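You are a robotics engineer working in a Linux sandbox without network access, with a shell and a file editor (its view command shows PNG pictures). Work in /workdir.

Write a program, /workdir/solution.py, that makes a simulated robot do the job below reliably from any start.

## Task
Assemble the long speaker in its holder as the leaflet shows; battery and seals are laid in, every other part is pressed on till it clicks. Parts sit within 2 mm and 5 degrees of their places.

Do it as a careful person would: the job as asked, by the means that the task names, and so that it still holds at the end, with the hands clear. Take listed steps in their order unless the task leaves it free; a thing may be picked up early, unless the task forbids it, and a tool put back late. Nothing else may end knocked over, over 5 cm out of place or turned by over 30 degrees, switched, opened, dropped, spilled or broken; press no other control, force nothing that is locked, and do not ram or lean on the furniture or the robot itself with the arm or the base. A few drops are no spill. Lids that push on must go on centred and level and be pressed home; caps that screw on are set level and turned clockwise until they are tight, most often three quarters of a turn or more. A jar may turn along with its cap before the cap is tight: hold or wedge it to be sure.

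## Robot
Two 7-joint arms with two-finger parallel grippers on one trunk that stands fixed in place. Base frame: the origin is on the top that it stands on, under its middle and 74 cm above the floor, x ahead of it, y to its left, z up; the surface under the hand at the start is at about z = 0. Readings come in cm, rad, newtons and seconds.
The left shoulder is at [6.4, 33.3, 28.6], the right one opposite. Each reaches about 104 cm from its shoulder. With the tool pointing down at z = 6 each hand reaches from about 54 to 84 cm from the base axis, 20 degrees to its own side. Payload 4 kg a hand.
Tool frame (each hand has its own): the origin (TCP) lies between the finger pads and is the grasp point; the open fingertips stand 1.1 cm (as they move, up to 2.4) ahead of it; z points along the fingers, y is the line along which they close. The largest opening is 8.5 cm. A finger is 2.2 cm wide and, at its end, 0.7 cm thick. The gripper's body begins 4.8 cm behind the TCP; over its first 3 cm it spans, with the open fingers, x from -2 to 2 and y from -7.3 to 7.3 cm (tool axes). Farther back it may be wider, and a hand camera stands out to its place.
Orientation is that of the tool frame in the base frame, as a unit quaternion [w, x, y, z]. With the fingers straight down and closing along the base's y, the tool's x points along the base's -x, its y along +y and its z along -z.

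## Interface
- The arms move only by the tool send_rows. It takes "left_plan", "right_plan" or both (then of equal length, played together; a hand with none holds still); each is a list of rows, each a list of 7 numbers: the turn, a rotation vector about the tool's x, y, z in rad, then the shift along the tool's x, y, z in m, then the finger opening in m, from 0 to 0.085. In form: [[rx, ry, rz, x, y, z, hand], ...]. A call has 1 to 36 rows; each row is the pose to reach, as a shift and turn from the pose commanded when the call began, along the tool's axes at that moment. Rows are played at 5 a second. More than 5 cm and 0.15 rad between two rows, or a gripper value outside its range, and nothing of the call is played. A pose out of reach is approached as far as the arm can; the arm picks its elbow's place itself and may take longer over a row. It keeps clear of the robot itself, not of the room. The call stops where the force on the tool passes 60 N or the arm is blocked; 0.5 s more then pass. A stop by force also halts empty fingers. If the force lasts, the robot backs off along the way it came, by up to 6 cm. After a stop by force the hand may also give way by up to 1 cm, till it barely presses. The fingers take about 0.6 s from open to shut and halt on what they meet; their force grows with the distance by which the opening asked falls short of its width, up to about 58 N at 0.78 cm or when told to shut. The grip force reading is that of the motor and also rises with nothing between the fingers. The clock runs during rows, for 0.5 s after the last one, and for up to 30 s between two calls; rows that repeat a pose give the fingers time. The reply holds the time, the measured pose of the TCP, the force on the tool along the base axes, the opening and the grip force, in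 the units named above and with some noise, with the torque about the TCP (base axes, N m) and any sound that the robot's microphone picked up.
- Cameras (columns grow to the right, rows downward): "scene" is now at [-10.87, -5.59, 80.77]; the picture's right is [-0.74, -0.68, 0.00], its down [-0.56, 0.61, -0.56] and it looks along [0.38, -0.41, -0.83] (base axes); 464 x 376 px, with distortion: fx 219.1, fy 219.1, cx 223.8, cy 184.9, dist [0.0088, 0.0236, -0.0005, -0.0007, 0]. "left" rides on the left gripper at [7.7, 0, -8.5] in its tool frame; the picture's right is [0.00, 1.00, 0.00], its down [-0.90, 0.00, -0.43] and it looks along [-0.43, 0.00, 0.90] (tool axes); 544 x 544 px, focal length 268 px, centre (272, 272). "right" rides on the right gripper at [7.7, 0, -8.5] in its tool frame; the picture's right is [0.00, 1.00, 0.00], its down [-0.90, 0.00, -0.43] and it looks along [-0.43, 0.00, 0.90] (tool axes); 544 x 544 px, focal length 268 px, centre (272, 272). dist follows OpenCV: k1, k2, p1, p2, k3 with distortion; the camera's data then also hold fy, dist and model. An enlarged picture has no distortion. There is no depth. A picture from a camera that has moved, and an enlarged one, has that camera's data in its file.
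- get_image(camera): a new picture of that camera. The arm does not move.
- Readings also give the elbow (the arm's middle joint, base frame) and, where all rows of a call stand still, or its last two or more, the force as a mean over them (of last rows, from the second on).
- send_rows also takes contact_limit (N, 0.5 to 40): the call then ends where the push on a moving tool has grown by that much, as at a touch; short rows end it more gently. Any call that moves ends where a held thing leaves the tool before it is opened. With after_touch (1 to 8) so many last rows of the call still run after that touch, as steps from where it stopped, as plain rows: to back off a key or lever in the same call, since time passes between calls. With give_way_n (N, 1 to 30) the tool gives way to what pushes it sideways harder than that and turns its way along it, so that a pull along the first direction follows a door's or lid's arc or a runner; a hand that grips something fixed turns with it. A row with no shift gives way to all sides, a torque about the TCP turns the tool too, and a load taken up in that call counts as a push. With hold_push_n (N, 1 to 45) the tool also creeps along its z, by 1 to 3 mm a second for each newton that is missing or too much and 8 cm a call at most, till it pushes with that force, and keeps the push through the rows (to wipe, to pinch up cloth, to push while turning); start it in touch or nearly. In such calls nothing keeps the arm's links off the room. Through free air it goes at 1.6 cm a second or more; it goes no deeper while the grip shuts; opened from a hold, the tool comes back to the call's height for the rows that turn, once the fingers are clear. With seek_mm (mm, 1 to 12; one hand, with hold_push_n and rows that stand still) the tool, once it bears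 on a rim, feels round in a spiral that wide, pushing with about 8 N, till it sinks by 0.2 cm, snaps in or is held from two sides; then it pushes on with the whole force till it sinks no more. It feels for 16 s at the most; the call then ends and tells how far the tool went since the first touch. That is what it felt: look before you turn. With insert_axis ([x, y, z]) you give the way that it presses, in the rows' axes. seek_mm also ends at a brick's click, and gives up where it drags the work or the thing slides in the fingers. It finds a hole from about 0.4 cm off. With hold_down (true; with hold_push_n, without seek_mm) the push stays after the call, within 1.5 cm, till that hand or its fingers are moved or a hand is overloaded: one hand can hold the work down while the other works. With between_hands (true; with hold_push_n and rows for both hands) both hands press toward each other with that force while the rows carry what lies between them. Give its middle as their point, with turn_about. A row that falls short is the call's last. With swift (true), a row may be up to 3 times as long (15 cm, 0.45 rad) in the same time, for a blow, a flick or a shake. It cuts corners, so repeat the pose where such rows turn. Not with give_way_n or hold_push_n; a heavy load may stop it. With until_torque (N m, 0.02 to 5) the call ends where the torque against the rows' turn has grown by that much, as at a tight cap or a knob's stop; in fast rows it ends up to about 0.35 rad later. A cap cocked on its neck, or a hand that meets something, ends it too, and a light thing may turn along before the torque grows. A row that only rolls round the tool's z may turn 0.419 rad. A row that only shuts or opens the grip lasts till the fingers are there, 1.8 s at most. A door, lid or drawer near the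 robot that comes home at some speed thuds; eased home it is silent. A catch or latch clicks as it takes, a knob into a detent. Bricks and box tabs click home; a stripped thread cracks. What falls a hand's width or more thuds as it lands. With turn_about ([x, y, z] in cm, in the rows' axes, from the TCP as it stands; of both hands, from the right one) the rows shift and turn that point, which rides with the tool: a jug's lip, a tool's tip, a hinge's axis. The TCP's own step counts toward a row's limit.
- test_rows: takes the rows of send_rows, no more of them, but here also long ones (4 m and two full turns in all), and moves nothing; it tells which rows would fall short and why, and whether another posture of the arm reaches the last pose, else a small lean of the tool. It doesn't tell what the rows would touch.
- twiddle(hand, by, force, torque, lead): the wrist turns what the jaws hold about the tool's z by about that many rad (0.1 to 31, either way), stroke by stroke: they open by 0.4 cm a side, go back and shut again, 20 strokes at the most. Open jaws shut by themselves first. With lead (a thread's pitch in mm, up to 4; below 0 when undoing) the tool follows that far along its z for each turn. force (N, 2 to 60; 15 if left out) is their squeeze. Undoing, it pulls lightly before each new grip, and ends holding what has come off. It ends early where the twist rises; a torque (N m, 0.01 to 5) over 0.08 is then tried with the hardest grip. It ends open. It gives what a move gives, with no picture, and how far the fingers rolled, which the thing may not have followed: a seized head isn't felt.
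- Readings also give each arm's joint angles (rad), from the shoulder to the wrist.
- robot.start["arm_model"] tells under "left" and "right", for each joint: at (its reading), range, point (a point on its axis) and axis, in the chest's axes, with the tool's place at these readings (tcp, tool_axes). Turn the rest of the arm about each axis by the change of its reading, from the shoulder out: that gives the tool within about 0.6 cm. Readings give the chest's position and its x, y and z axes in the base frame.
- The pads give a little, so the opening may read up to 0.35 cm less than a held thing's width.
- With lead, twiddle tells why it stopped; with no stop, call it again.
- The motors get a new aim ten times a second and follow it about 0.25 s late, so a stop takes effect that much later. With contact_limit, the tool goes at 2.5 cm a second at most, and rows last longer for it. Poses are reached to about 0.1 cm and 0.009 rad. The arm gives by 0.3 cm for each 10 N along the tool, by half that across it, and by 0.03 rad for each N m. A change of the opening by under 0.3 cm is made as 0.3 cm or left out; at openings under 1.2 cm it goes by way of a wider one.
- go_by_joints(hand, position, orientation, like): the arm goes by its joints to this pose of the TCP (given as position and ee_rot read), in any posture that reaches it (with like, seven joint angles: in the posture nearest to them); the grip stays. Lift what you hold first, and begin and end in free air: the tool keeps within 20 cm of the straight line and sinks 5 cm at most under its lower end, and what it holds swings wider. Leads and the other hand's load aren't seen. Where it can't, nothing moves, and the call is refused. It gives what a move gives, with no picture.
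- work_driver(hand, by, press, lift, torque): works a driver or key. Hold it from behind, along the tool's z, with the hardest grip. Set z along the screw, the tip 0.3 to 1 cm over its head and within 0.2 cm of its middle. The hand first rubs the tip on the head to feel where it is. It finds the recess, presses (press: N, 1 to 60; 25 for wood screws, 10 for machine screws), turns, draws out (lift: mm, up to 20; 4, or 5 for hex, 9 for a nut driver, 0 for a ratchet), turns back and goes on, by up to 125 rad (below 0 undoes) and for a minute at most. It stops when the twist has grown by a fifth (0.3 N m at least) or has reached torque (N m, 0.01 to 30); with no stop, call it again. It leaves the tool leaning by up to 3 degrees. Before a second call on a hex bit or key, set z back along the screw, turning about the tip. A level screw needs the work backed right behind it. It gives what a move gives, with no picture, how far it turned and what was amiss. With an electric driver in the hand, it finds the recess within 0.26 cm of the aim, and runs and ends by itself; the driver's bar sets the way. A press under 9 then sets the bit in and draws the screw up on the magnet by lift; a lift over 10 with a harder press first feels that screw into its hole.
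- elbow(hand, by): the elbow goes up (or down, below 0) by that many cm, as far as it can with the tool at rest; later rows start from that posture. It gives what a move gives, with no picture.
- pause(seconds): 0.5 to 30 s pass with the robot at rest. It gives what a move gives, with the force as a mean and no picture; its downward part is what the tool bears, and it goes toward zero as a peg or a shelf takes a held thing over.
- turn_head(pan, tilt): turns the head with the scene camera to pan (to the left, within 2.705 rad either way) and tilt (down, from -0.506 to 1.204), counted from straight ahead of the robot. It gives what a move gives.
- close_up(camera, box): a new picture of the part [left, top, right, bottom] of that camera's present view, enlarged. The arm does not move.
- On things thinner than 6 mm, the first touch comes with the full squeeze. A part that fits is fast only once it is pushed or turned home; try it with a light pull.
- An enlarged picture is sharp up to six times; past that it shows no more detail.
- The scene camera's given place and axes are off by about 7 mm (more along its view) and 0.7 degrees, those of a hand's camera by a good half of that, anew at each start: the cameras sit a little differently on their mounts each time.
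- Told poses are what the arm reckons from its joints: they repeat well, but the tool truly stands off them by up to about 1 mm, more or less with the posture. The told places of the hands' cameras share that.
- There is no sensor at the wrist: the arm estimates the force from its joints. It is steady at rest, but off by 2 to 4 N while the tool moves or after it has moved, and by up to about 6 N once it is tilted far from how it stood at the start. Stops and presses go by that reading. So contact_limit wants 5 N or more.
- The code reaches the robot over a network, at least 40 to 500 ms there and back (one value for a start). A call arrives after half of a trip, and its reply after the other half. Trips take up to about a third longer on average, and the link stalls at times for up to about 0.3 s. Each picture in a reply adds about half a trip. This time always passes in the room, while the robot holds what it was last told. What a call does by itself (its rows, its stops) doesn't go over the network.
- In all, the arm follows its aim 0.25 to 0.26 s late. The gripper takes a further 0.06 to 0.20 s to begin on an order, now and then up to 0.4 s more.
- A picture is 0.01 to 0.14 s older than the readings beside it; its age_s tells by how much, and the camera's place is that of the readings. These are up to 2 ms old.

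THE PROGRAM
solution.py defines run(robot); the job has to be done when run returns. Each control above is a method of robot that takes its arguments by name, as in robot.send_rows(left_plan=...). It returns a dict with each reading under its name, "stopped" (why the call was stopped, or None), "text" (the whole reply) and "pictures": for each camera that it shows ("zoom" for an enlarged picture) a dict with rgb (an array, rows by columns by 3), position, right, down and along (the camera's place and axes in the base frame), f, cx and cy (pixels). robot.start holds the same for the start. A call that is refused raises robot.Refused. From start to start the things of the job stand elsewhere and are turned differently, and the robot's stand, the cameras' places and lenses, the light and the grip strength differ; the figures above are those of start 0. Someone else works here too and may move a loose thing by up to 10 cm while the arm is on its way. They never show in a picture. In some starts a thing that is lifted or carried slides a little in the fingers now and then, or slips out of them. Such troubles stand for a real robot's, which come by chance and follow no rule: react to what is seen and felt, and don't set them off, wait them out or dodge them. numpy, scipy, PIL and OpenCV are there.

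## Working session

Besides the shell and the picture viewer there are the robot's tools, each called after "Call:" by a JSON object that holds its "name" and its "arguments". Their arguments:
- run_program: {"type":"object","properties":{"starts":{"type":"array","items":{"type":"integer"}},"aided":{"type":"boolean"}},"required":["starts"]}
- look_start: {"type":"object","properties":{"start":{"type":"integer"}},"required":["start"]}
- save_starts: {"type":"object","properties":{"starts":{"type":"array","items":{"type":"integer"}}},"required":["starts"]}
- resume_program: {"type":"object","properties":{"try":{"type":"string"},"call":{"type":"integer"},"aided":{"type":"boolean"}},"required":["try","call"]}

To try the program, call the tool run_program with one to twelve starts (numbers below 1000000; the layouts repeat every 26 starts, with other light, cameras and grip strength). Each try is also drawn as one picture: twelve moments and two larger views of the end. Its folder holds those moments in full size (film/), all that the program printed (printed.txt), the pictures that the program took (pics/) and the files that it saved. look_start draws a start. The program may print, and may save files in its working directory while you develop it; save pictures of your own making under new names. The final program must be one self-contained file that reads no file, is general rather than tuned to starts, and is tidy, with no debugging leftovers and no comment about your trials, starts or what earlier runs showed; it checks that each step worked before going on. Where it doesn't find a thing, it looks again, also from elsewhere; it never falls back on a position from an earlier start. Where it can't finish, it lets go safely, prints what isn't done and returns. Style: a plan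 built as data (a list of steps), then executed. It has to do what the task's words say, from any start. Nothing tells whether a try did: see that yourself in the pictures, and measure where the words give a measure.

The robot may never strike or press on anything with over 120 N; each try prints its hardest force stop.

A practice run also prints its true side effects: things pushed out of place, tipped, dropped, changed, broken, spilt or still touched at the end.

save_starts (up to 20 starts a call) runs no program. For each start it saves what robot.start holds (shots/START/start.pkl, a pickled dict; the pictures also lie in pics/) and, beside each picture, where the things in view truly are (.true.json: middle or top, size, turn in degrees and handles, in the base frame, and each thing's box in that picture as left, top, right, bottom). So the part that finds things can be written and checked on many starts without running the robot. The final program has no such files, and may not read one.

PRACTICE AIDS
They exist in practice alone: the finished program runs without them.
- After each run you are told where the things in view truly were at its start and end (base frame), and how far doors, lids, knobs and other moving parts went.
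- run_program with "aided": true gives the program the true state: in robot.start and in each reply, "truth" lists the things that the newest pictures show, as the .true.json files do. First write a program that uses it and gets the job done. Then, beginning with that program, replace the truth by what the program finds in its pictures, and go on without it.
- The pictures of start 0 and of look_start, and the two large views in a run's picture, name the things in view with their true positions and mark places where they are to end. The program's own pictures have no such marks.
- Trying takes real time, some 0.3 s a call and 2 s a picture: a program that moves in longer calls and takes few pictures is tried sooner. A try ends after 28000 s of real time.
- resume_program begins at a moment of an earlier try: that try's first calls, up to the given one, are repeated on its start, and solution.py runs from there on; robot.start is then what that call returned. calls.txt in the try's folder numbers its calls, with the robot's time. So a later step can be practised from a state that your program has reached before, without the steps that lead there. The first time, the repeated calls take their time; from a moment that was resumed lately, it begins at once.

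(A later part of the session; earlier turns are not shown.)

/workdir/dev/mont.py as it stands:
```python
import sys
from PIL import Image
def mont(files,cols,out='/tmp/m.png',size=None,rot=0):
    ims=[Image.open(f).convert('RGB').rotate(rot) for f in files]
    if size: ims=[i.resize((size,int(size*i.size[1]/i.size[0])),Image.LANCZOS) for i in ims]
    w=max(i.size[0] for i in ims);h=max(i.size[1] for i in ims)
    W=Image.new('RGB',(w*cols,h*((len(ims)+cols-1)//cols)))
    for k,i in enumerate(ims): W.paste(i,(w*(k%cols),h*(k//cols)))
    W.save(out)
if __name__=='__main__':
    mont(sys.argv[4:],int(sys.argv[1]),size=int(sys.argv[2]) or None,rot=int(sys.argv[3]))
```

Call:
{"name": "run_program", "arguments": {"starts": [76,77,83,100,127,94,99,78]}}

```text
start 76: the program ran to its end; ended at 1353 s after 591 calls; force stops 0; side effects: none; picture: runs/060_start76/film.png
truly, at the start (base frame, cm): battery pack middle [1.5, -50.0, 0.8], turned 97.0 degrees; orange seal middle [12.1, -79.6, 0.2], turned -66.0 degrees; orange seal middle [37.7, -84.9, 0.2], turned 18.0 degrees; white battery clip middle [7.4, -21.5, 0.7], turned -173.0 degrees; circuit board middle [36.1, -27.0, 2.2], turned -17.0 degrees; red wireless module middle [14.2, -34.5, 0.5], turned -107.0 degrees; black baffle middle [29.4, -42.2, 0.9], turned -89.0 degrees; bar driver middle [40.6, -77.1, 1.3], turned 175.0 degrees; bar driver middle [11.4, -64.6, 1.3], turned 132.0 degrees; silver bass disc middle [39.5, -60.8, 0.8], turned 95.0 degrees; ribbed volume knob middle [46.2, -80.1, 0.8], turned -113.0 degrees; orange power button middle [12.9, -73.7, 0.6], turned -96.0 degrees; long grille middle [31.6, -70.7, 0.8], turned -80.0 degrees; leaflet middle [52.9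, 7.0, 13.3], turned -90.0 degrees; long grey shell middle [19.0, -50.0, 2.8], turned -90.0 degrees; small red speaker middle [34.5, 0.0, 3.4], turned -86.0 degrees
truly, at the end (base frame, cm): circuit board middle [19.0, -54.8, 4.0], turned -90.0 degrees; black baffle middle [19.0, -50.0, 5.1], turned -90.0 degrees; bar driver middle [19.0, -43.4, 5.2], turned 130.0 degrees; ribbed volume knob middle [20.1, -57.6, 6.2], turned -129.0 degrees; orange power button middle [17.5, -57.6, 6.0], turned -66.0 degrees; long grille middle [19.0, -48.1, 6.1], turned 90.0 degrees; long grey shell middle [19.0, -50.0, 2.8], turned -90.0 degrees
button: it is not between the fingers
The speaker is assembled.
real 1414 calls 591

start 77: the program ran to its end; ended at 1968 s after 740 calls; force stops 0; side effects: none; picture: runs/060_start77/film.png
truly, at the start (base frame, cm): battery pack middle [21.9, -19.3, 0.8], turned 97.0 degrees; orange seal middle [27.1, -59.9, 0.2], turned 151.0 degrees; orange seal middle [16.9, -37.4, 0.2], turned -64.0 degrees; white battery clip middle [18.9, -27.3, 0.7], turned -104.0 degrees; circuit board middle [38.9, -19.0, 2.2], turned 60.0 degrees; red wireless module middle [16.7, -11.6, 0.5], turned 156.0 degrees; black baffle middle [43.7, -38.6, 0.9], turned -118.0 degrees; bar driver middle [47.5, -59.4, 1.3], turned 2.0 degrees; bar driver middle [7.0, -56.4, 1.3], turned 152.0 degrees; silver bass disc middle [37.7, -69.0, 0.8], turned -7.0 degrees; ribbed volume knob middle [31.8, -83.2, 0.8], turned -111.0 degrees; orange power button middle [21.5, -48.2, 0.6], turned -138.0 degrees; long grille middle [40.8, -57.5, 0.8], turned -90.0 degrees; leaflet middle [62.9, 17.0, 13.3], turned -90.0 degrees; short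 divider middle [43.6, 0.8, 2.1], turned -180.0 degrees; header card middle [36.5, -8.8, 7.4], turned -180.0 degrees
truly, at the end (base frame, cm): circuit board middle [29.0, -44.7, 4.0], turned -90.0 degrees; black baffle middle [29.0, -39.9, 5.1], turned -90.0 degrees; ribbed volume knob middle [30.1, -47.6, 6.2], turned -92.0 degrees; orange power button middle [27.5, -47.5, 6.0], turned -123.0 degrees; long grille middle [29.0, -38.0, 6.1], turned -90.0 degrees; long grey shell middle [29.0, -39.9, 2.8], turned -90.0 degrees
battery: it is not between the fingers
baffle: it is not between the fingers
second seal: it is not between the fingers
knob: it is not between the fingers
knob: it is not between the fingers
The speaker is assembled.
real 2000 calls 740

start 83: the program ran to its end; ended at 1601 s after 749 calls; force stops 0; side effects: none; picture: runs/060_start83/film.png
truly, at the start (base frame, cm): battery pack middle [10.0, 8.0, 0.8], turned 83.0 degrees; orange seal middle [5.9, -7.9, 0.2], turned -67.0 degrees; orange seal middle [17.3, -29.8, 0.2], turned 93.0 degrees; circuit board middle [27.5, 3.0, 2.2], turned -108.0 degrees; red wireless module middle [29.8, -6.0, 0.5], turned 178.0 degrees; black baffle middle [36.1, 0.2, 0.9], turned 94.0 degrees; bar driver middle [32.0, -16.7, 1.3], turned 76.0 degrees; bar driver middle [-2.4, -44.0, 1.3], turned 145.0 degrees; silver bass disc middle [8.8, -20.7, 0.8], turned -97.0 degrees; ribbed volume knob middle [2.8, -23.0, 0.8], turned -72.0 degrees; orange power button middle [40.1, -43.1, 0.6], turned -149.0 degrees; long grille middle [26.5, -38.1, 0.8], turned 71.0 degrees; leaflet middle [52.2, -13.4, 13.3], turned -89.0 degrees; header card middle [26.5, 21.2, 7.4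], turned -180.0 degrees; long grey shell middle [19.0, -10.0, 2.8], turned -90.0 degrees
truly, at the end (base frame, cm): circuit board middle [19.0, -14.8, 4.0], turned -90.0 degrees; red wireless module middle [19.0, -12.1, 2.5], turned -90.0 degrees; black baffle middle [19.0, -10.0, 5.1], turned -90.0 degrees; bar driver middle [19.0, -3.4, 5.2], turned 62.0 degrees; ribbed volume knob middle [20.1, -17.6, 6.2], turned -117.0 degrees; orange power button middle [17.5, -17.6, 6.0], turned -149.0 degrees; long grille middle [19.0, -8.1, 6.1], turned 91.0 degrees; blue display tray middle [20.2, 47.0, 2.1], turned -90.0 degrees; small yellow speaker middle [34.5, 61.0, 3.4], turned -95.0 degrees; small blue speaker middle [34.5, 50.5, 3.4], turned -87.0 degrees
battery: it is not between the fingers
baffle: it is not between the fingers
second driver: it is not between the fingers
second driver: it is not between the fingers
second driver: it is not between the fingers
second driver: it is not between the fingers
The speaker is assembled.
real 1789 calls 749

start 100: the program ran to its end; ended at 1271 s after 618 calls; force stops 0; side effects: none; picture: runs/060_start100/film.png
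truly, at the start (base frame, cm): battery pack middle [25.5, -18.5, 0.8], turned -25.0 degrees; orange seal middle [16.3, -44.2, 0.2], turned 47.0 degrees; orange seal middle [25.7, -58.2, 0.2], turned 106.0 degrees; white battery clip middle [44.1, -24.3, 0.7], turned 118.0 degrees; circuit board middle [38.1, -12.8, 2.2], turned 168.0 degrees; red wireless module middle [42.1, -42.0, 0.5], turned 92.0 degrees; black baffle middle [35.0, -29.0, 0.9], turned -96.0 degrees; bar driver middle [23.4, -73.1, 1.3], turned 86.0 degrees; bar driver middle [16.3, -36.5, 1.3], turned -120.0 degrees; silver bass disc middle [11.2, -57.0, 0.8], turned -17.0 degrees; ribbed volume knob middle [41.3, -70.6, 0.8], turned -55.0 degrees; orange power button middle [33.5, -70.6, 0.6], turned -3.0 degrees; long grille middle [36.1, -49.3, 0.8], turned -85.0 degrees; header card middle [31.5, -3.8, 7.4], turned -180.0 degrees; short divider middle [38.6, 5.8, 2.1], turned -180.0 degrees; long divider middle [31.5, -0.6, 2.1], turned -180.0 degrees
truly, at the end (base frame, cm): battery pack middle [24.0, -30.0, 2.0], turned -90.0 degrees; white battery clip middle [24.0, -31.4, 2.6], turned -88.0 degrees; circuit board middle [24.0, -39.8, 4.0], turned -89.0 degrees; red wireless module middle [24.0, -37.1, 2.5], turned -90.0 degrees; black baffle middle [24.0, -35.0, 5.1], turned -90.0 degrees; ribbed volume knob middle [25.1, -42.6, 6.2], turned 125.0 degrees; orange power button middle [22.5, -42.6, 6.0], turned -33.0 degrees; long grille middle [24.0, -33.1, 6.1], turned -90.0 degrees
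The speaker is assembled.
real 1297 calls 618

start 127: the program ran to its end; ended at 1194 s after 610 calls; force stops 0; side effects: none; picture: runs/060_start127/film.png
truly, at the start (base frame, cm): battery pack middle [17.4, -26.4, 0.8], turned 97.0 degrees; orange seal middle [31.6, -57.0, 0.2], turned -167.0 degrees; orange seal middle [12.1, -49.9, 0.2], turned -135.0 degrees; white battery clip middle [16.1, -58.2, 0.7], turned 179.0 degrees; circuit board middle [27.1, -24.8, 2.2], turned -5.0 degrees; black baffle middle [36.1, -37.1, 0.9], turned -91.0 degrees; bar driver middle [16.0, -68.5, 1.3], turned 122.0 degrees; bar driver middle [29.0, -68.3, 1.3], turned -39.0 degrees; silver bass disc middle [4.7, -56.1, 0.8], turned 47.0 degrees; ribbed volume knob middle [9.3, -64.2, 0.8], turned 60.0 degrees; long grille middle [39.7, -56.6, 0.8], turned -84.0 degrees; header card middle [31.5, -8.8, 7.4], turned -180.0 degrees; long divider middle [31.5, -5.6, 2.1], turned -180.0 degrees; short divider middle [38.6, 0.8, 2.1], turned -180.0 degrees; price card middle [25.0, -2.4, 2.4], turned -180.0 degrees; short divider middle [24.4, 0.8, 2.1], turned -180.0 degrees
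truly, at the end (base frame, cm): battery pack middle [24.0, -35.0, 2.0], turned 90.0 degrees; circuit board middle [24.0, -44.8, 4.0], turned -90.0 degrees; black baffle middle [24.0, -40.0, 5.1], turned -90.0 degrees; bar driver middle [24.0, -33.4, 5.2], turned 142.0 degrees; ribbed volume knob middle [25.1, -47.6, 6.2], turned 104.0 degrees; orange power button middle [22.5, -47.5, 6.0], turned 116.0 degrees; long grille middle [24.0, -38.1, 6.1], turned 90.0 degrees; long grey shell middle [24.0, -40.0, 2.8], turned -90.0 degrees
The speaker is assembled.
real 1213 calls 610

start 94: the program ran to its end; ended at 1135 s after 545 calls; force stops 0; side effects: none; picture: runs/060_start94/film.png
truly, at the start (base frame, cm): battery pack middle [4.3, 21.7, 0.8], turned -176.0 degrees; orange seal middle [23.1, -17.0, 0.2], turned 167.0 degrees; orange seal middle [18.6, -31.1, 0.2], turned 177.0 degrees; white battery clip middle [18.9, 26.0, 0.7], turned -34.0 degrees; circuit board middle [7.9, 9.9, 2.2], turned -152.0 degrees; red wireless module middle [10.5, 21.9, 0.5], turned -153.0 degrees; black baffle middle [28.0, 23.6, 0.9], turned -80.0 degrees; bar driver middle [-4.6, -10.5, 1.3], turned 37.0 degrees; bar driver middle [4.1, -14.9, 1.3], turned 136.0 degrees; silver bass disc middle [12.9, -10.5, 0.8], turned -4.0 degrees; ribbed volume knob middle [37.1, -22.3, 0.8], turned 103.0 degrees; orange power button middle [31.9, 8.0, 0.6], turned 32.0 degrees; long grille middle [31.4, -3.9, 0.8], turned -118.0 degrees; leaflet middle [51.9, 14.4, 13.3], turned -90.0 degrees; header card middle [26.5, 41.2, 7.4], turned -180.0 degrees; short divider middle [33.6, 50.8, 2.1], turned -180.0 degrees
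truly, at the end (base frame, cm): white battery clip middle [19.0, 13.6, 2.6], turned -90.0 degrees; black baffle middle [19.0, 10.0, 5.1], turned -90.0 degrees; bar driver middle [19.0, 16.6, 5.2], turned 166.0 degrees; ribbed volume knob middle [20.1, 2.4, 6.2], turned 163.0 degrees; orange power button middle [17.5, 2.3, 6.0], turned 47.0 degrees; long grille middle [19.0, 11.9, 6.1], turned -90.0 degrees; short divider middle [19.4, 50.8, 2.1], turned -180.0 degrees; header card middle [26.5, 41.2, 7.4], turned -180.0 degrees; price card middle [20.0, 47.6, 2.4], turned -180.0 degrees; blue display tray middle [20.2, 67.0, 2.1], turned -90.0 degrees; long divider middle [26.5, 44.4, 2.1], turned -180.0 degrees; small red speaker middle [34.5, 60.0, 3.4], turned -86.0 degrees; short divider middle [33.6, 50.8, 2.1], turned -180.0 degrees; small blue speaker middle [34.5, 70.5, 3.4], turned -87.0 degrees
The speaker is assembled.
real 1212 calls 545

start 99: the program ran to its end; ended at 1212 s after 521 calls; force stops 0; side effects: none; picture: runs/060_start99/film.png
truly, at the start (base frame, cm): battery pack middle [18.9, 30.6, 0.8], turned 143.0 degrees; orange seal middle [21.9, -9.6, 0.2], turned -11.0 degrees; orange seal middle [12.2, -14.3, 0.2], turned 107.0 degrees; white battery clip middle [36.9, 0.8, 0.7], turned 82.0 degrees; circuit board middle [28.8, 31.4, 2.2], turned -53.0 degrees; red wireless module middle [8.7, 26.3, 0.5], turned 16.0 degrees; black baffle middle [28.4, 14.9, 0.9], turned -87.0 degrees; bar driver middle [6.5, 13.4, 1.3], turned 98.0 degrees; bar driver middle [39.9, -30.9, 1.3], turned 178.0 degrees; silver bass disc middle [41.1, -20.8, 0.8], turned 168.0 degrees; ribbed volume knob middle [27.9, -2.7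, 0.8], turned 129.0 degrees; long grille middle [21.2, -26.5, 0.8], turned -14.0 degrees; leaflet middle [50.4, 15.4, 13.3], turned -88.0 degrees; header card middle [26.5, 41.2, 7.4], turned -180.0 degrees; long grey shell middle [19.0, 10.0, 2.8], turned -90.0 degrees; long divider middle [26.5, 44.4, 2.1], turned -180.0 degrees
truly, at the end (base frame, cm): battery pack middle [19.0, 15.0, 2.0], turned 90.0 degrees; orange seal middle [19.0, 16.7, 5.5], turned -73.0 degrees; white battery clip middle [19.0, 13.6, 2.6], turned 91.0 degrees; circuit board middle [19.0, 5.2, 4.0], turned -90.0 degrees; black baffle middle [19.0, 10.0, 5.1], turned -90.0 degrees; ribbed volume knob middle [20.1, 2.4, 6.2], turned 130.0 degrees; orange power button middle [17.5, 2.4, 6.0], turned 71.0 degrees; long grille middle [19.0, 11.9, 6.1], turned -90.0 degrees; short divider middle [19.4, 50.8, 2.1], turned -180.0 degrees; header card middle [26.5, 41.2, 7.4], turned -180.0 degrees; blue display tray middle [20.2, 67.0, 2.1], turned -90.0 degrees; long divider middle [26.5, 44.4, 2.1], turned -180.0 degrees; small red speaker middle [34.5, 60.0, 3.4], turned -86.0 degrees; short divider middle [33.6, 50.8, 2.1], turned -180.0 degrees; small blue speaker middle [34.5, 70.5, 3.4], turned -87.0 degrees
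The speaker is assembled.
real 1254 calls 521

start 78: the program ran to its end; ended at 1102 s after 518 calls; force stops 0; side effects: none; picture: runs/060_start78/film.png
truly, at the start (base frame, cm): battery pack middle [18.1, -35.7, 0.8], turned 154.0 degrees; orange seal middle [54.3, -66.3, 0.2], turned 139.0 degrees; orange seal middle [11.0, -50.4, 0.2], turned -78.0 degrees; white battery clip middle [12.6, -14.9, 0.7], turned 142.0 degrees; circuit board middle [46.4, -16.5, 2.2], turned -94.0 degrees; red wireless module middle [31.6, -17.5, 0.5], turned -157.0 degrees; black baffle middle [40.6, -36.5, 0.9], turned 77.0 degrees; bar driver middle [33.9, -59.8, 1.3], turned -93.0 degrees; bar driver middle [19.0, -45.7, 1.3], turned 37.0 degrees; silver bass disc middle [22.9, -72.0, 0.8], turned 161.0 degrees; ribbed volume knob middle [15.5, -78.4, 0.8], turned -88.0 degrees; orange power button middle [20.8, -59.7, 0.6], turned 5.0 degrees; long grille middle [42.8, -56.8, 0.8], turned -88.0 degrees; header card middle [36.5, -8.8, 7.4], turned -180.0 degrees; short divider middle [43.6, 0.8, 2.1], turned -180.0 degrees; long divider middle [36.5, -5.6, 2.1], turned -180.0 degrees
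truly, at the end (base frame, cm): circuit board middle [29.0, -44.8, 4.0], turned -90.0 degrees; black baffle middle [29.0, -40.0, 5.1], turned -90.0 degrees; ribbed volume knob middle [30.0, -47.6, 6.2], turned -58.0 degrees; orange power button middle [27.4, -47.6, 6.0], turned 34.0 degrees; long grille middle [29.0, -38.1, 6.1], turned -90.0 degrees; long grey shell middle [29.0, -40.0, 2.8], turned -90.0 degrees
The speaker is assembled.
real 1150 calls 518
```

```bash
cd /workdir && cat src/b_models.py && ls runs/060_start99 | grep -v -E '^[0-9]{3}_|state_' 
```

```text
# ---------------------------------------------------------------- the speaker and its parts

BOTH = (1, -1)
ALONG, ACROSS = 0.0, np.pi / 2


@dataclass(frozen=True)
class Grip:
    """Where the fingers take a part: at (x, y), closing in a direction, on faces between two heights.

    They come down wider than the part by the gape, and let go by opening by the slack and sliding along x. A grip that
    cannot seat the part only moves it. It holds as long as the hand's lean is between two angles.
    """
    x: float
    direction: float
    width: float
    low: float
    high: float
    slack: float = 0.5
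    squeeze: float = 0.4
    slide: float = 0.0
    drop: float = 0.0
    seats: bool = True
    y: float = 0.0
    cost: float = 0.0
    leans: tuple = (0.0, 1.0)
    gape: float = 0.7

    @property
    def opening(self):
        return round(self.width + self.gape, 2)


def tips(x, opening, height, *directions):
    """Ways to set the fingertips on top of a part."""
    return tuple(Grip(x, direction, opening, height, height + 0.05, slack=0) for direction in directions)


@dataclass(frozen=True, eq=False)
class Kind:
    """A kind of part; it is the same in so many turns about its upright axis, and if reversible upside down too.

    A domed one has the same outline either way up, but a rounded top and a flat underside.
    """
    name: str
    shape: Shape
    turns: int
    grips: tuple
    presses: tuple
    reversible: bool = False
    domed: bool = False


ROUND = 24

FITTINGS = Shape(
    0.08,
    *(Block(x, 0, 0.25, 1.6, 1.2, 1.9, edges="top") for x in (-8.375, -1.625)),
    *(Block(x, 1.3 * side, 0.8, 0.3, 1.2, 1.9, edges="top") for x in (-7.2, -3.6) for side in BOTH),
    *(rod(x, 1.7 * side, 0.8, 1.2, 1.8, edges="top") for x in (1.2, 6.4, 8.4) for side in BOTH))

CAVITY = Block(0, 0, 18.4, 5, 1.2, 4.8, 0.2, edges="top")
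THICK_WALLS = Shape(50.0, Block(0, 0, 24, 11, 0, 4.8, holes=(CAVITY,)))

SHELL = Shape(
    0.12,
    Block(0, 0, 19, 5.6, 0.8, 4.8, 0.5, edges="top", holes=(CAVITY,)),
    Block(0, 0, 19, 5.6, 0.8, 1.2, 0.5, edges=""),
    *FITTINGS.blocks)

HOLDER = Shape(
    0.2,
    Block(0, 0, 23.6, 9.6, 0, 0.8, edges="top"),
    *(Block(6.5 * end, 3.41 * side, 2.95, 1.15, 0.8, 2.6, bevel=0.15, colour="blue") for end in BOTH for side in BOTH),
    *(Block(10.11 * end, 0, 1.15, 2.95, 0.8, 2.6, bevel=0.15, colour="blue") for end in BOTH),
    *(rod(11 * end, 4 * side, size, 0.8, 0.85, edges="") for size in (0.25, 0.75) for end in BOTH for side in BOTH))

SHELL_IN_HOLDER = Shape(0.15, *SHELL.blocks, *HOLDER.blocks)

BATTERY = Kind("battery", Shape(
    0.08,
    Block(0, 0, 6.4, 2.2, 0, 1.6, 0.3, 0.3, colour="blue"),
    *(Block(2.4 * end, 0, 0.002, 2.22, 0.3, 1.3, edges="side") for end in BOTH),
    *(Block(2.4 * end, 0, 0.002, 1.7, 1.5, 1.62, edges="top") for end in BOTH)),
    2, (Grip(2.75, ACROSS, 2.2, 0.8, 1.6, slack=0.1, slide=2.3),
        Grip(0, ACROSS, 2.2, 0.3, 1.4, seats=False), Grip(0, ALONG, 6.4, 0.3, 1.4, seats=False),
        Grip(0, ALONG, 6.4, 0.8, 1.6, seats=False)),
    tips(0, 0, 1.6, ALONG, ACROSS), reversible=True)

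CLIP = Kind("clip", Shape(
    0.05,
    Block(0, 0, 1.4, 2.9, 1.0, 1.3, bevel=0.06, edges="top side", colour="white"),
    Block(0, 0, 1.4, 2.3, 1.0, 1.3, edges="foot"),
    *(Block(0, 1.3 * side, 1.4, 0.3, 0, 1.0, edges="foot side") for side in BOTH)),
    2, (Grip(0, ALONG, 1.4, 0.62, 1.3, drop=0.3), Grip(0, ACROSS, 2.9, 0.5, 1.3, seats=False, cost=1)),
    tips(0, 0, 1.3, ALONG, ACROSS))

BOARD = Kind("board", Shape(
    0.08,
    Block(0, 0, 8.2, 4.4, 0, 0.16, colour="green",
          holes=(rod(-3.6, -1.7, 0.47, 0, 0.16, edges="top"), rod(1.6, 1.7, 0.47, 0, 0.16, edges="top"))),
    Block(-2.7, 0, 1.8, 0.8, 0.16, 0.56),
    *(Block(0.2 + 0.3525 * fin, 0, 0.19, 1.6, 0.16, 1.56, edges="top") for fin in range(-2, 3)),
    Block(0.2, 0, 1.56, 1.56, 0.16, 1.45, edges=""),
    *(Block(2.8, y, 1.2, 1.2, 0.16, 0.86, edges="top") for y in (1.1, -1.5)),
    rod(2.8, 1.1, 0.6, 0.86, 4.35, bevel=0.12, edges="top side"),
    rod(2.8, -1.5, 0.6, 0.86, 4.15, bevel=0.12, edges="top side"),
    *(rod(x, y, 0.56, 0.85, 0.86, edges="top") for x, y in ((-1.2, 1.6), (-0.4, 1.7), (0.4, -1.7)))),
    1, (Grip(0.2, ACROSS, 1.6, 0.96, 1.56, slack=0.4), Grip(0.2, ALONG, 1.6, 0.96, 1.56, slack=0.4)),
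    tips(0.2, 0, 1.56, ALONG, ACROSS))

MODULE = Kind("module", Shape(
    0.05,
    Block(0, 0, 2.4, 1.4, 0.4, 0.6, edges="top side", colour="red"),
    Block(0, 0, 2.4, 0.9, 0.4, 0.5, edges="foot"),
    *(Block(0, 0.575 * side, 2.4, 0.25, 0, 0.4, edges="foot side") for side in BOTH),
    Block(0, 0, 1.6, 1.15, 0.6, 1.0, edges="top side")),
    2, (Grip(0, ACROSS, 1.4, 0.03, 0.6), Grip(0, ALONG, 2.4, 0.03, 0.6, seats=False)),
    tips(0, 0, 1.0, ALONG, ACROSS))

BAFFLE = Kind("baffle", Shape(
    0.1,
    Block(0, 0, 19, 5.6, 0.6, 1.0, 0.5, colour="black",
          holes=(*(rod(x, 0, 3.3, 0.6, 1.0, edges="foot") for x in (-6.6, 2.8)), rod(-1.9, 0, 2.85, 0.6, 1.0),
                 *(rod(7.6, y, 0.78, 0.6, 1.0) for y in (1.1, -1.5)))),
    *(rod(x, 0, 3.6, 1.0, 1.35, edges="top", holes=(rod(x, 0, 3.3, 1.0, 1.35, edges="top"),)) for x in (-6.6, 2.8)),
    *(rod(x, 2.3 * side, 0.32, 1.0, 1.7, edges="") for x in (-9, 5.2) for side in BOTH),
    *(Block(0, 2.325 * side, 17, 0.25, 0, 0.6, edges="") for side in BOTH)),
    1, (Grip(0.3, ACROSS, 5.6, 0.45, 1.0, slack=0.8),
        *(Grip(5 * end, ACROSS, 5.6, 0.3, 1.0, seats=False, cost=3) for end in BOTH)),
    tips(0.3, 3.8, 1.0, ACROSS))

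SEAL = Kind("seal", Shape(
    0.06,
    rod(0, 0, 4.4, 0, 0.4, colour="orange", holes=(rod(0, 0, 3.7, 0, 0.4),))),
    ROUND, (Grip(1.88, ALONG, 0.65, -0.06, 0.4, slack=0.7, squeeze=0.65, drop=0.42, leans=(0, 0.1)),
            Grip(2.03, ALONG, 0.65, -0.06, 0.1, slack=0.7, squeeze=0.65, drop=0.42, leans=(0.3, 0.7), cost=2)),
    tips(0, 3.4, 0.4, ALONG), reversible=True)

DRIVER = Kind("driver", Shape(
    0.06,
    rod(0, 0, 4.4, 1.87, 2.37, colour="black"),
    rod(0, 0, 3.22, 2.37, 2.4, edges="top", holes=(rod(0, 0, 2.5, 2.36, 2.38, edges="top"),)),
    rod(0, 0, 1.0, 2.37, 2.45, edges="", colour="copper"),
    rod(0, 0, 3.2, 1.6, 1.87, edges="foot"),
    rod(0, 0, 2.7, 1.3, 1.6, edges=""),
    rod(0, 0, 2.2, 0, 1.3, edges="foot side")),
    ROUND, (Grip(0, ALONG, 4.4, 1.75, 2.37),), tips(0, 3.3, 2.37, ALONG))

DISC = Kind("bass disc", Shape(
    0.06,
    rod(0, 0, 3.6, 0.5, 0.9, colour="black"),
    rod(0, 0, 2.2, 0.9, 1.6, bevel=0.08, edges="top side"),
    rod(0, 0, 2.75, 0, 0.5)),
    ROUND, (Grip(0, ALONG, 2.2, 1.0, 1.55),), tips(0, 0, 1.6, ALONG))

BUTTON = Kind("button", Shape(0.04, rod(0, 0, 1.4, 0, 1.1, bevel=0.08, colour="orange")),
              ROUND, (Grip(0, ALONG, 1.4, 0.25, 1.05),), tips(0, 0, 1.1, ALONG), domed=True)

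KNOB = Kind("knob", Shape(0.05, rod(0, 0, 1.97, 0, 1.5, bevel=0.1, colour="black")),
            ROUND, (Grip(0, ALONG, 2.0, 0.4, 1.45),), tips(0, 0, 1.5, ALONG), domed=True)

GRILLE = Kind("grille", Shape(
    0.1,
    Block(0, 0, 15.2, 5.6, 0, 1.6, 0.5, holes=(Block(0, 0, 14.6, 5.0, 0, 1.35, 0.2, edges="foot"),)),
    Block(0, 0, 14.6, 5.0, 1.35, 1.45, 0.2, edges="foot"),
    Block(0, 0, 14.8, 5.2, 1.45, 1.6, edges="", colour="white", holes=(Block(0, 0, 14.36, 4.76, 1.5, 1.6, edges="top"),)),
    Block(0, 0, 14.36, 4.76, 1.45, 1.5, edges="", colour="black")),
    2, (Grip(0, ACROSS, 5.6, 0.4, 1.6, slack=0.8),
        *(Grip(x, ACROSS, 5.6, 0.3, 1.6, seats=False, cost=3) for x in (3, 5.8))),
    tips(0, 4.4, 1.6, ACROSS))

KINDS = GRILLE, BAFFLE, BOARD, BATTERY, SEAL, DRIVER, DISC, MODULE, BUTTON, KNOB, CLIP


# ---------------------------------------------------------------- the gripper

WIDE_OPEN = 8.5
DOWN = np.diag([-1.0, 1.0, -1.0])
MOUNT = pose((7.7, 0, -8.44), Rotation.from_euler("zy", (np.pi / 2, -0.4459)).as_matrix())


def tip_ahead(opening):
    """How far the fingertips stand ahead of the tool's origin."""
    return np.sqrt(33.05 - (opening / 2 - 0.57) ** 2) - 3.3


@cache
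def gripper_shape(opening):
    """What the gripper hides from its own camera."""
    half, tip = opening / 2, tip_ahead(opening)
    fingers = [Block(0, side * (half + inner + thick / 2), wide, thick, tip - foot, tip - top, edges="")
               for side in BOTH
               for wide, inner, thick, top, foot in ((2.2, 0, 0.7, 0, 3.8), (1.5, 0.7, 0.7, 0.6, 3.8),
                                                     (2.8, 0.1, 3.4, 3.7, 6.5), (4.0, -0.3, 4.5, 5.5, 9.0))]
    return Shape(1.0, *fingers, Block(0, 0, 2.4, 8, -12, -4.8, edges=""), rod(0, 0, 7.6, -12, -7.2, edges=""))


@cache
def gripper_balls(opening):
    """Balls (x, y, z, radius) in the tool's frame that cover the hand and keep it clear of things."""
    half, tip = opening / 2, tip_ahead(opening)
    pads = [(x, y, back, 0) for x in np.linspace(-1.1, 1.1, 5) for y in (0.12, 0.72) for back in (0, 0.5, 1.2, 2.0, 3.0)]
    carriers = [(x, 1.33, back, 0) for x in (-0.75, 0, 0.75) for back in (1.0, 1.7, 2.4, 3.1, 3.7)]
    knuckles = [(x, y, back, radius) for x in (-0.5, 0.5)
                for y, back, radius in ((1.2, 4.7, 0.9), (2.3, 5.3, 1.1), (2.0, 7.0, 1.8), (1.5, 9.0, 2.0))]
    fingers = [(x, side * (half + y), tip - back, radius) for x, y, back, radius in pads + carriers + knuckles
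               for side in BOTH]
    body = [(0, 0, -7.3, 2.6), (0, 4.6, -9.5, 2.6), (0, -4.6, -9.5, 2.6), (8.2, 0, -9.8, 3.6), (5, 0, -12.5, 3.0),
            *((0, 0, -z, 4.8) for z in (12, 16, 20, 24, 28, 31))]
    return np.array(fingers + body)


class FingerEdges:
    """Edges of the wide open gripper that its own camera sees."""
    LINES = (((1.1, 4.88, -2.5), (1.1, 4.88, 0.4)), ((1.1, 4.39, -2.5), (1.1, 4.39, 0.4)),
             ((-1.1, 4.25, -2.4), (-1.1, 4.25, 0.4)), ((1.1, 4.45, -2.62), (1.1, 4.8, -2.62)),
             ((0.95, 4.4, 0.94), (0.95, 4.8, 0.94)), ((1.13, 0.85, -4.87), (1.13, 1.4, -4.87)),
             ((1.13, 0.1, -5.045), (1.13, 0.7, -4.895)))

    def __init__(self):
        ends = np.array([np.multiply(line, (1, side, 1)) for line in self.LINES for side in BOTH])
        share = np.linspace(0, 1, 16)[:, None, None]
        self.points = (ends[:, 0] * (1 - share) + ends[:, 1] * share).reshape(-1, 3)
        self.directions = np.tile(unit(ends[:, 1] - ends[:, 0]), (len(share), 1))

    def edges_seen(self, eye):
        return self.points, self.directions
calls.txt
film
film.png
log.txt
pics
printed.txt
solution.py
```

View /workdir/runs/060_start99/film.png

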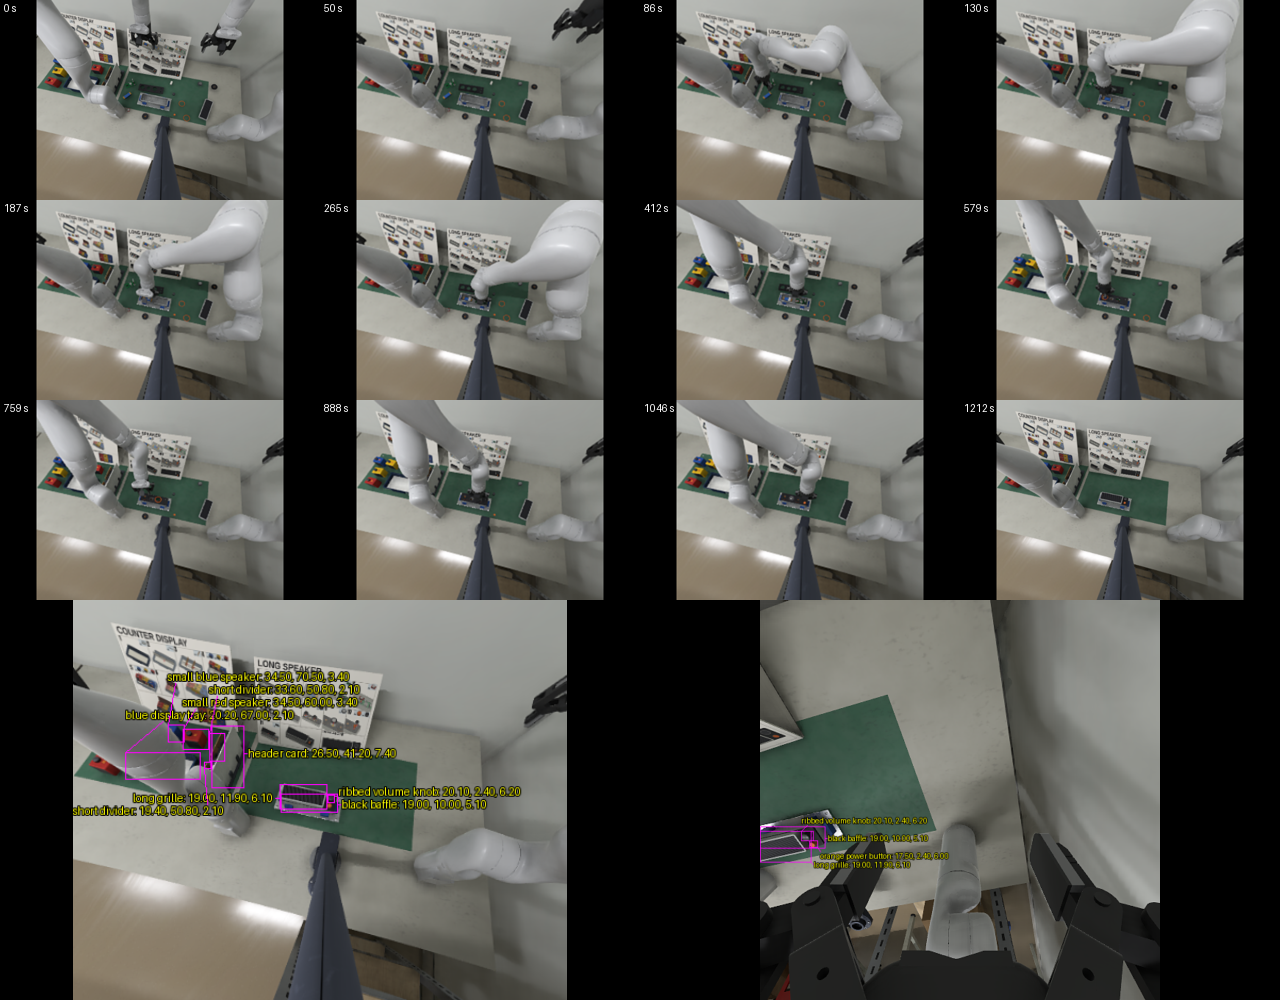

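```bash
cd /workdir && ls runs | head -20; ls runs/004* runs/005* | head -60; ls pics | head
```

```text
002_start1
004_start15
005_start15
006_start16
007_start16
008_start12
009_start12
010_start16
011_start16
012_start0
012_start16
013_start21
014_start21
015_start21
016_start21
017_start21
018_start21
019_start21
020_start0
021_start0
runs/004_start15:
calls.txt
film
film.png
leaf.pkl
leaf.png
leafz.pkl
leafz.png
pics
printed.txt
shell.pkl
shell.png
solution.py

runs/005_start15:
L00.pkl
L00.png
L01.pkl
L01.png
L02.pkl
L02.png
L03.pkl
L03.png
L04.pkl
L04.png
L05.pkl
L05.png
L06.pkl
L06.png
L07.pkl
L07.png
L08.pkl
L08.png
L09.pkl
L09.png
L10.pkl
L10.png
L11.pkl
L11.png
L12.pkl
L12.png
L13.pkl
L13.png
L14.pkl
L14.png
S0.pkl
S0.png
S1.pkl
S1.png
S2.pkl
S2.png
calls.txt
film
film.png
leaf.pkl
leaf.png
pics
printed.txt
shell.pkl
shell.png
```

```bash
cd /workdir && python dev/mont.py 5 330 0 runs/005_start15/L*.png && python -c "
from PIL import Image; print(Image.open('/tmp/m.png').size)"
```

```text
(1650, 990)
```

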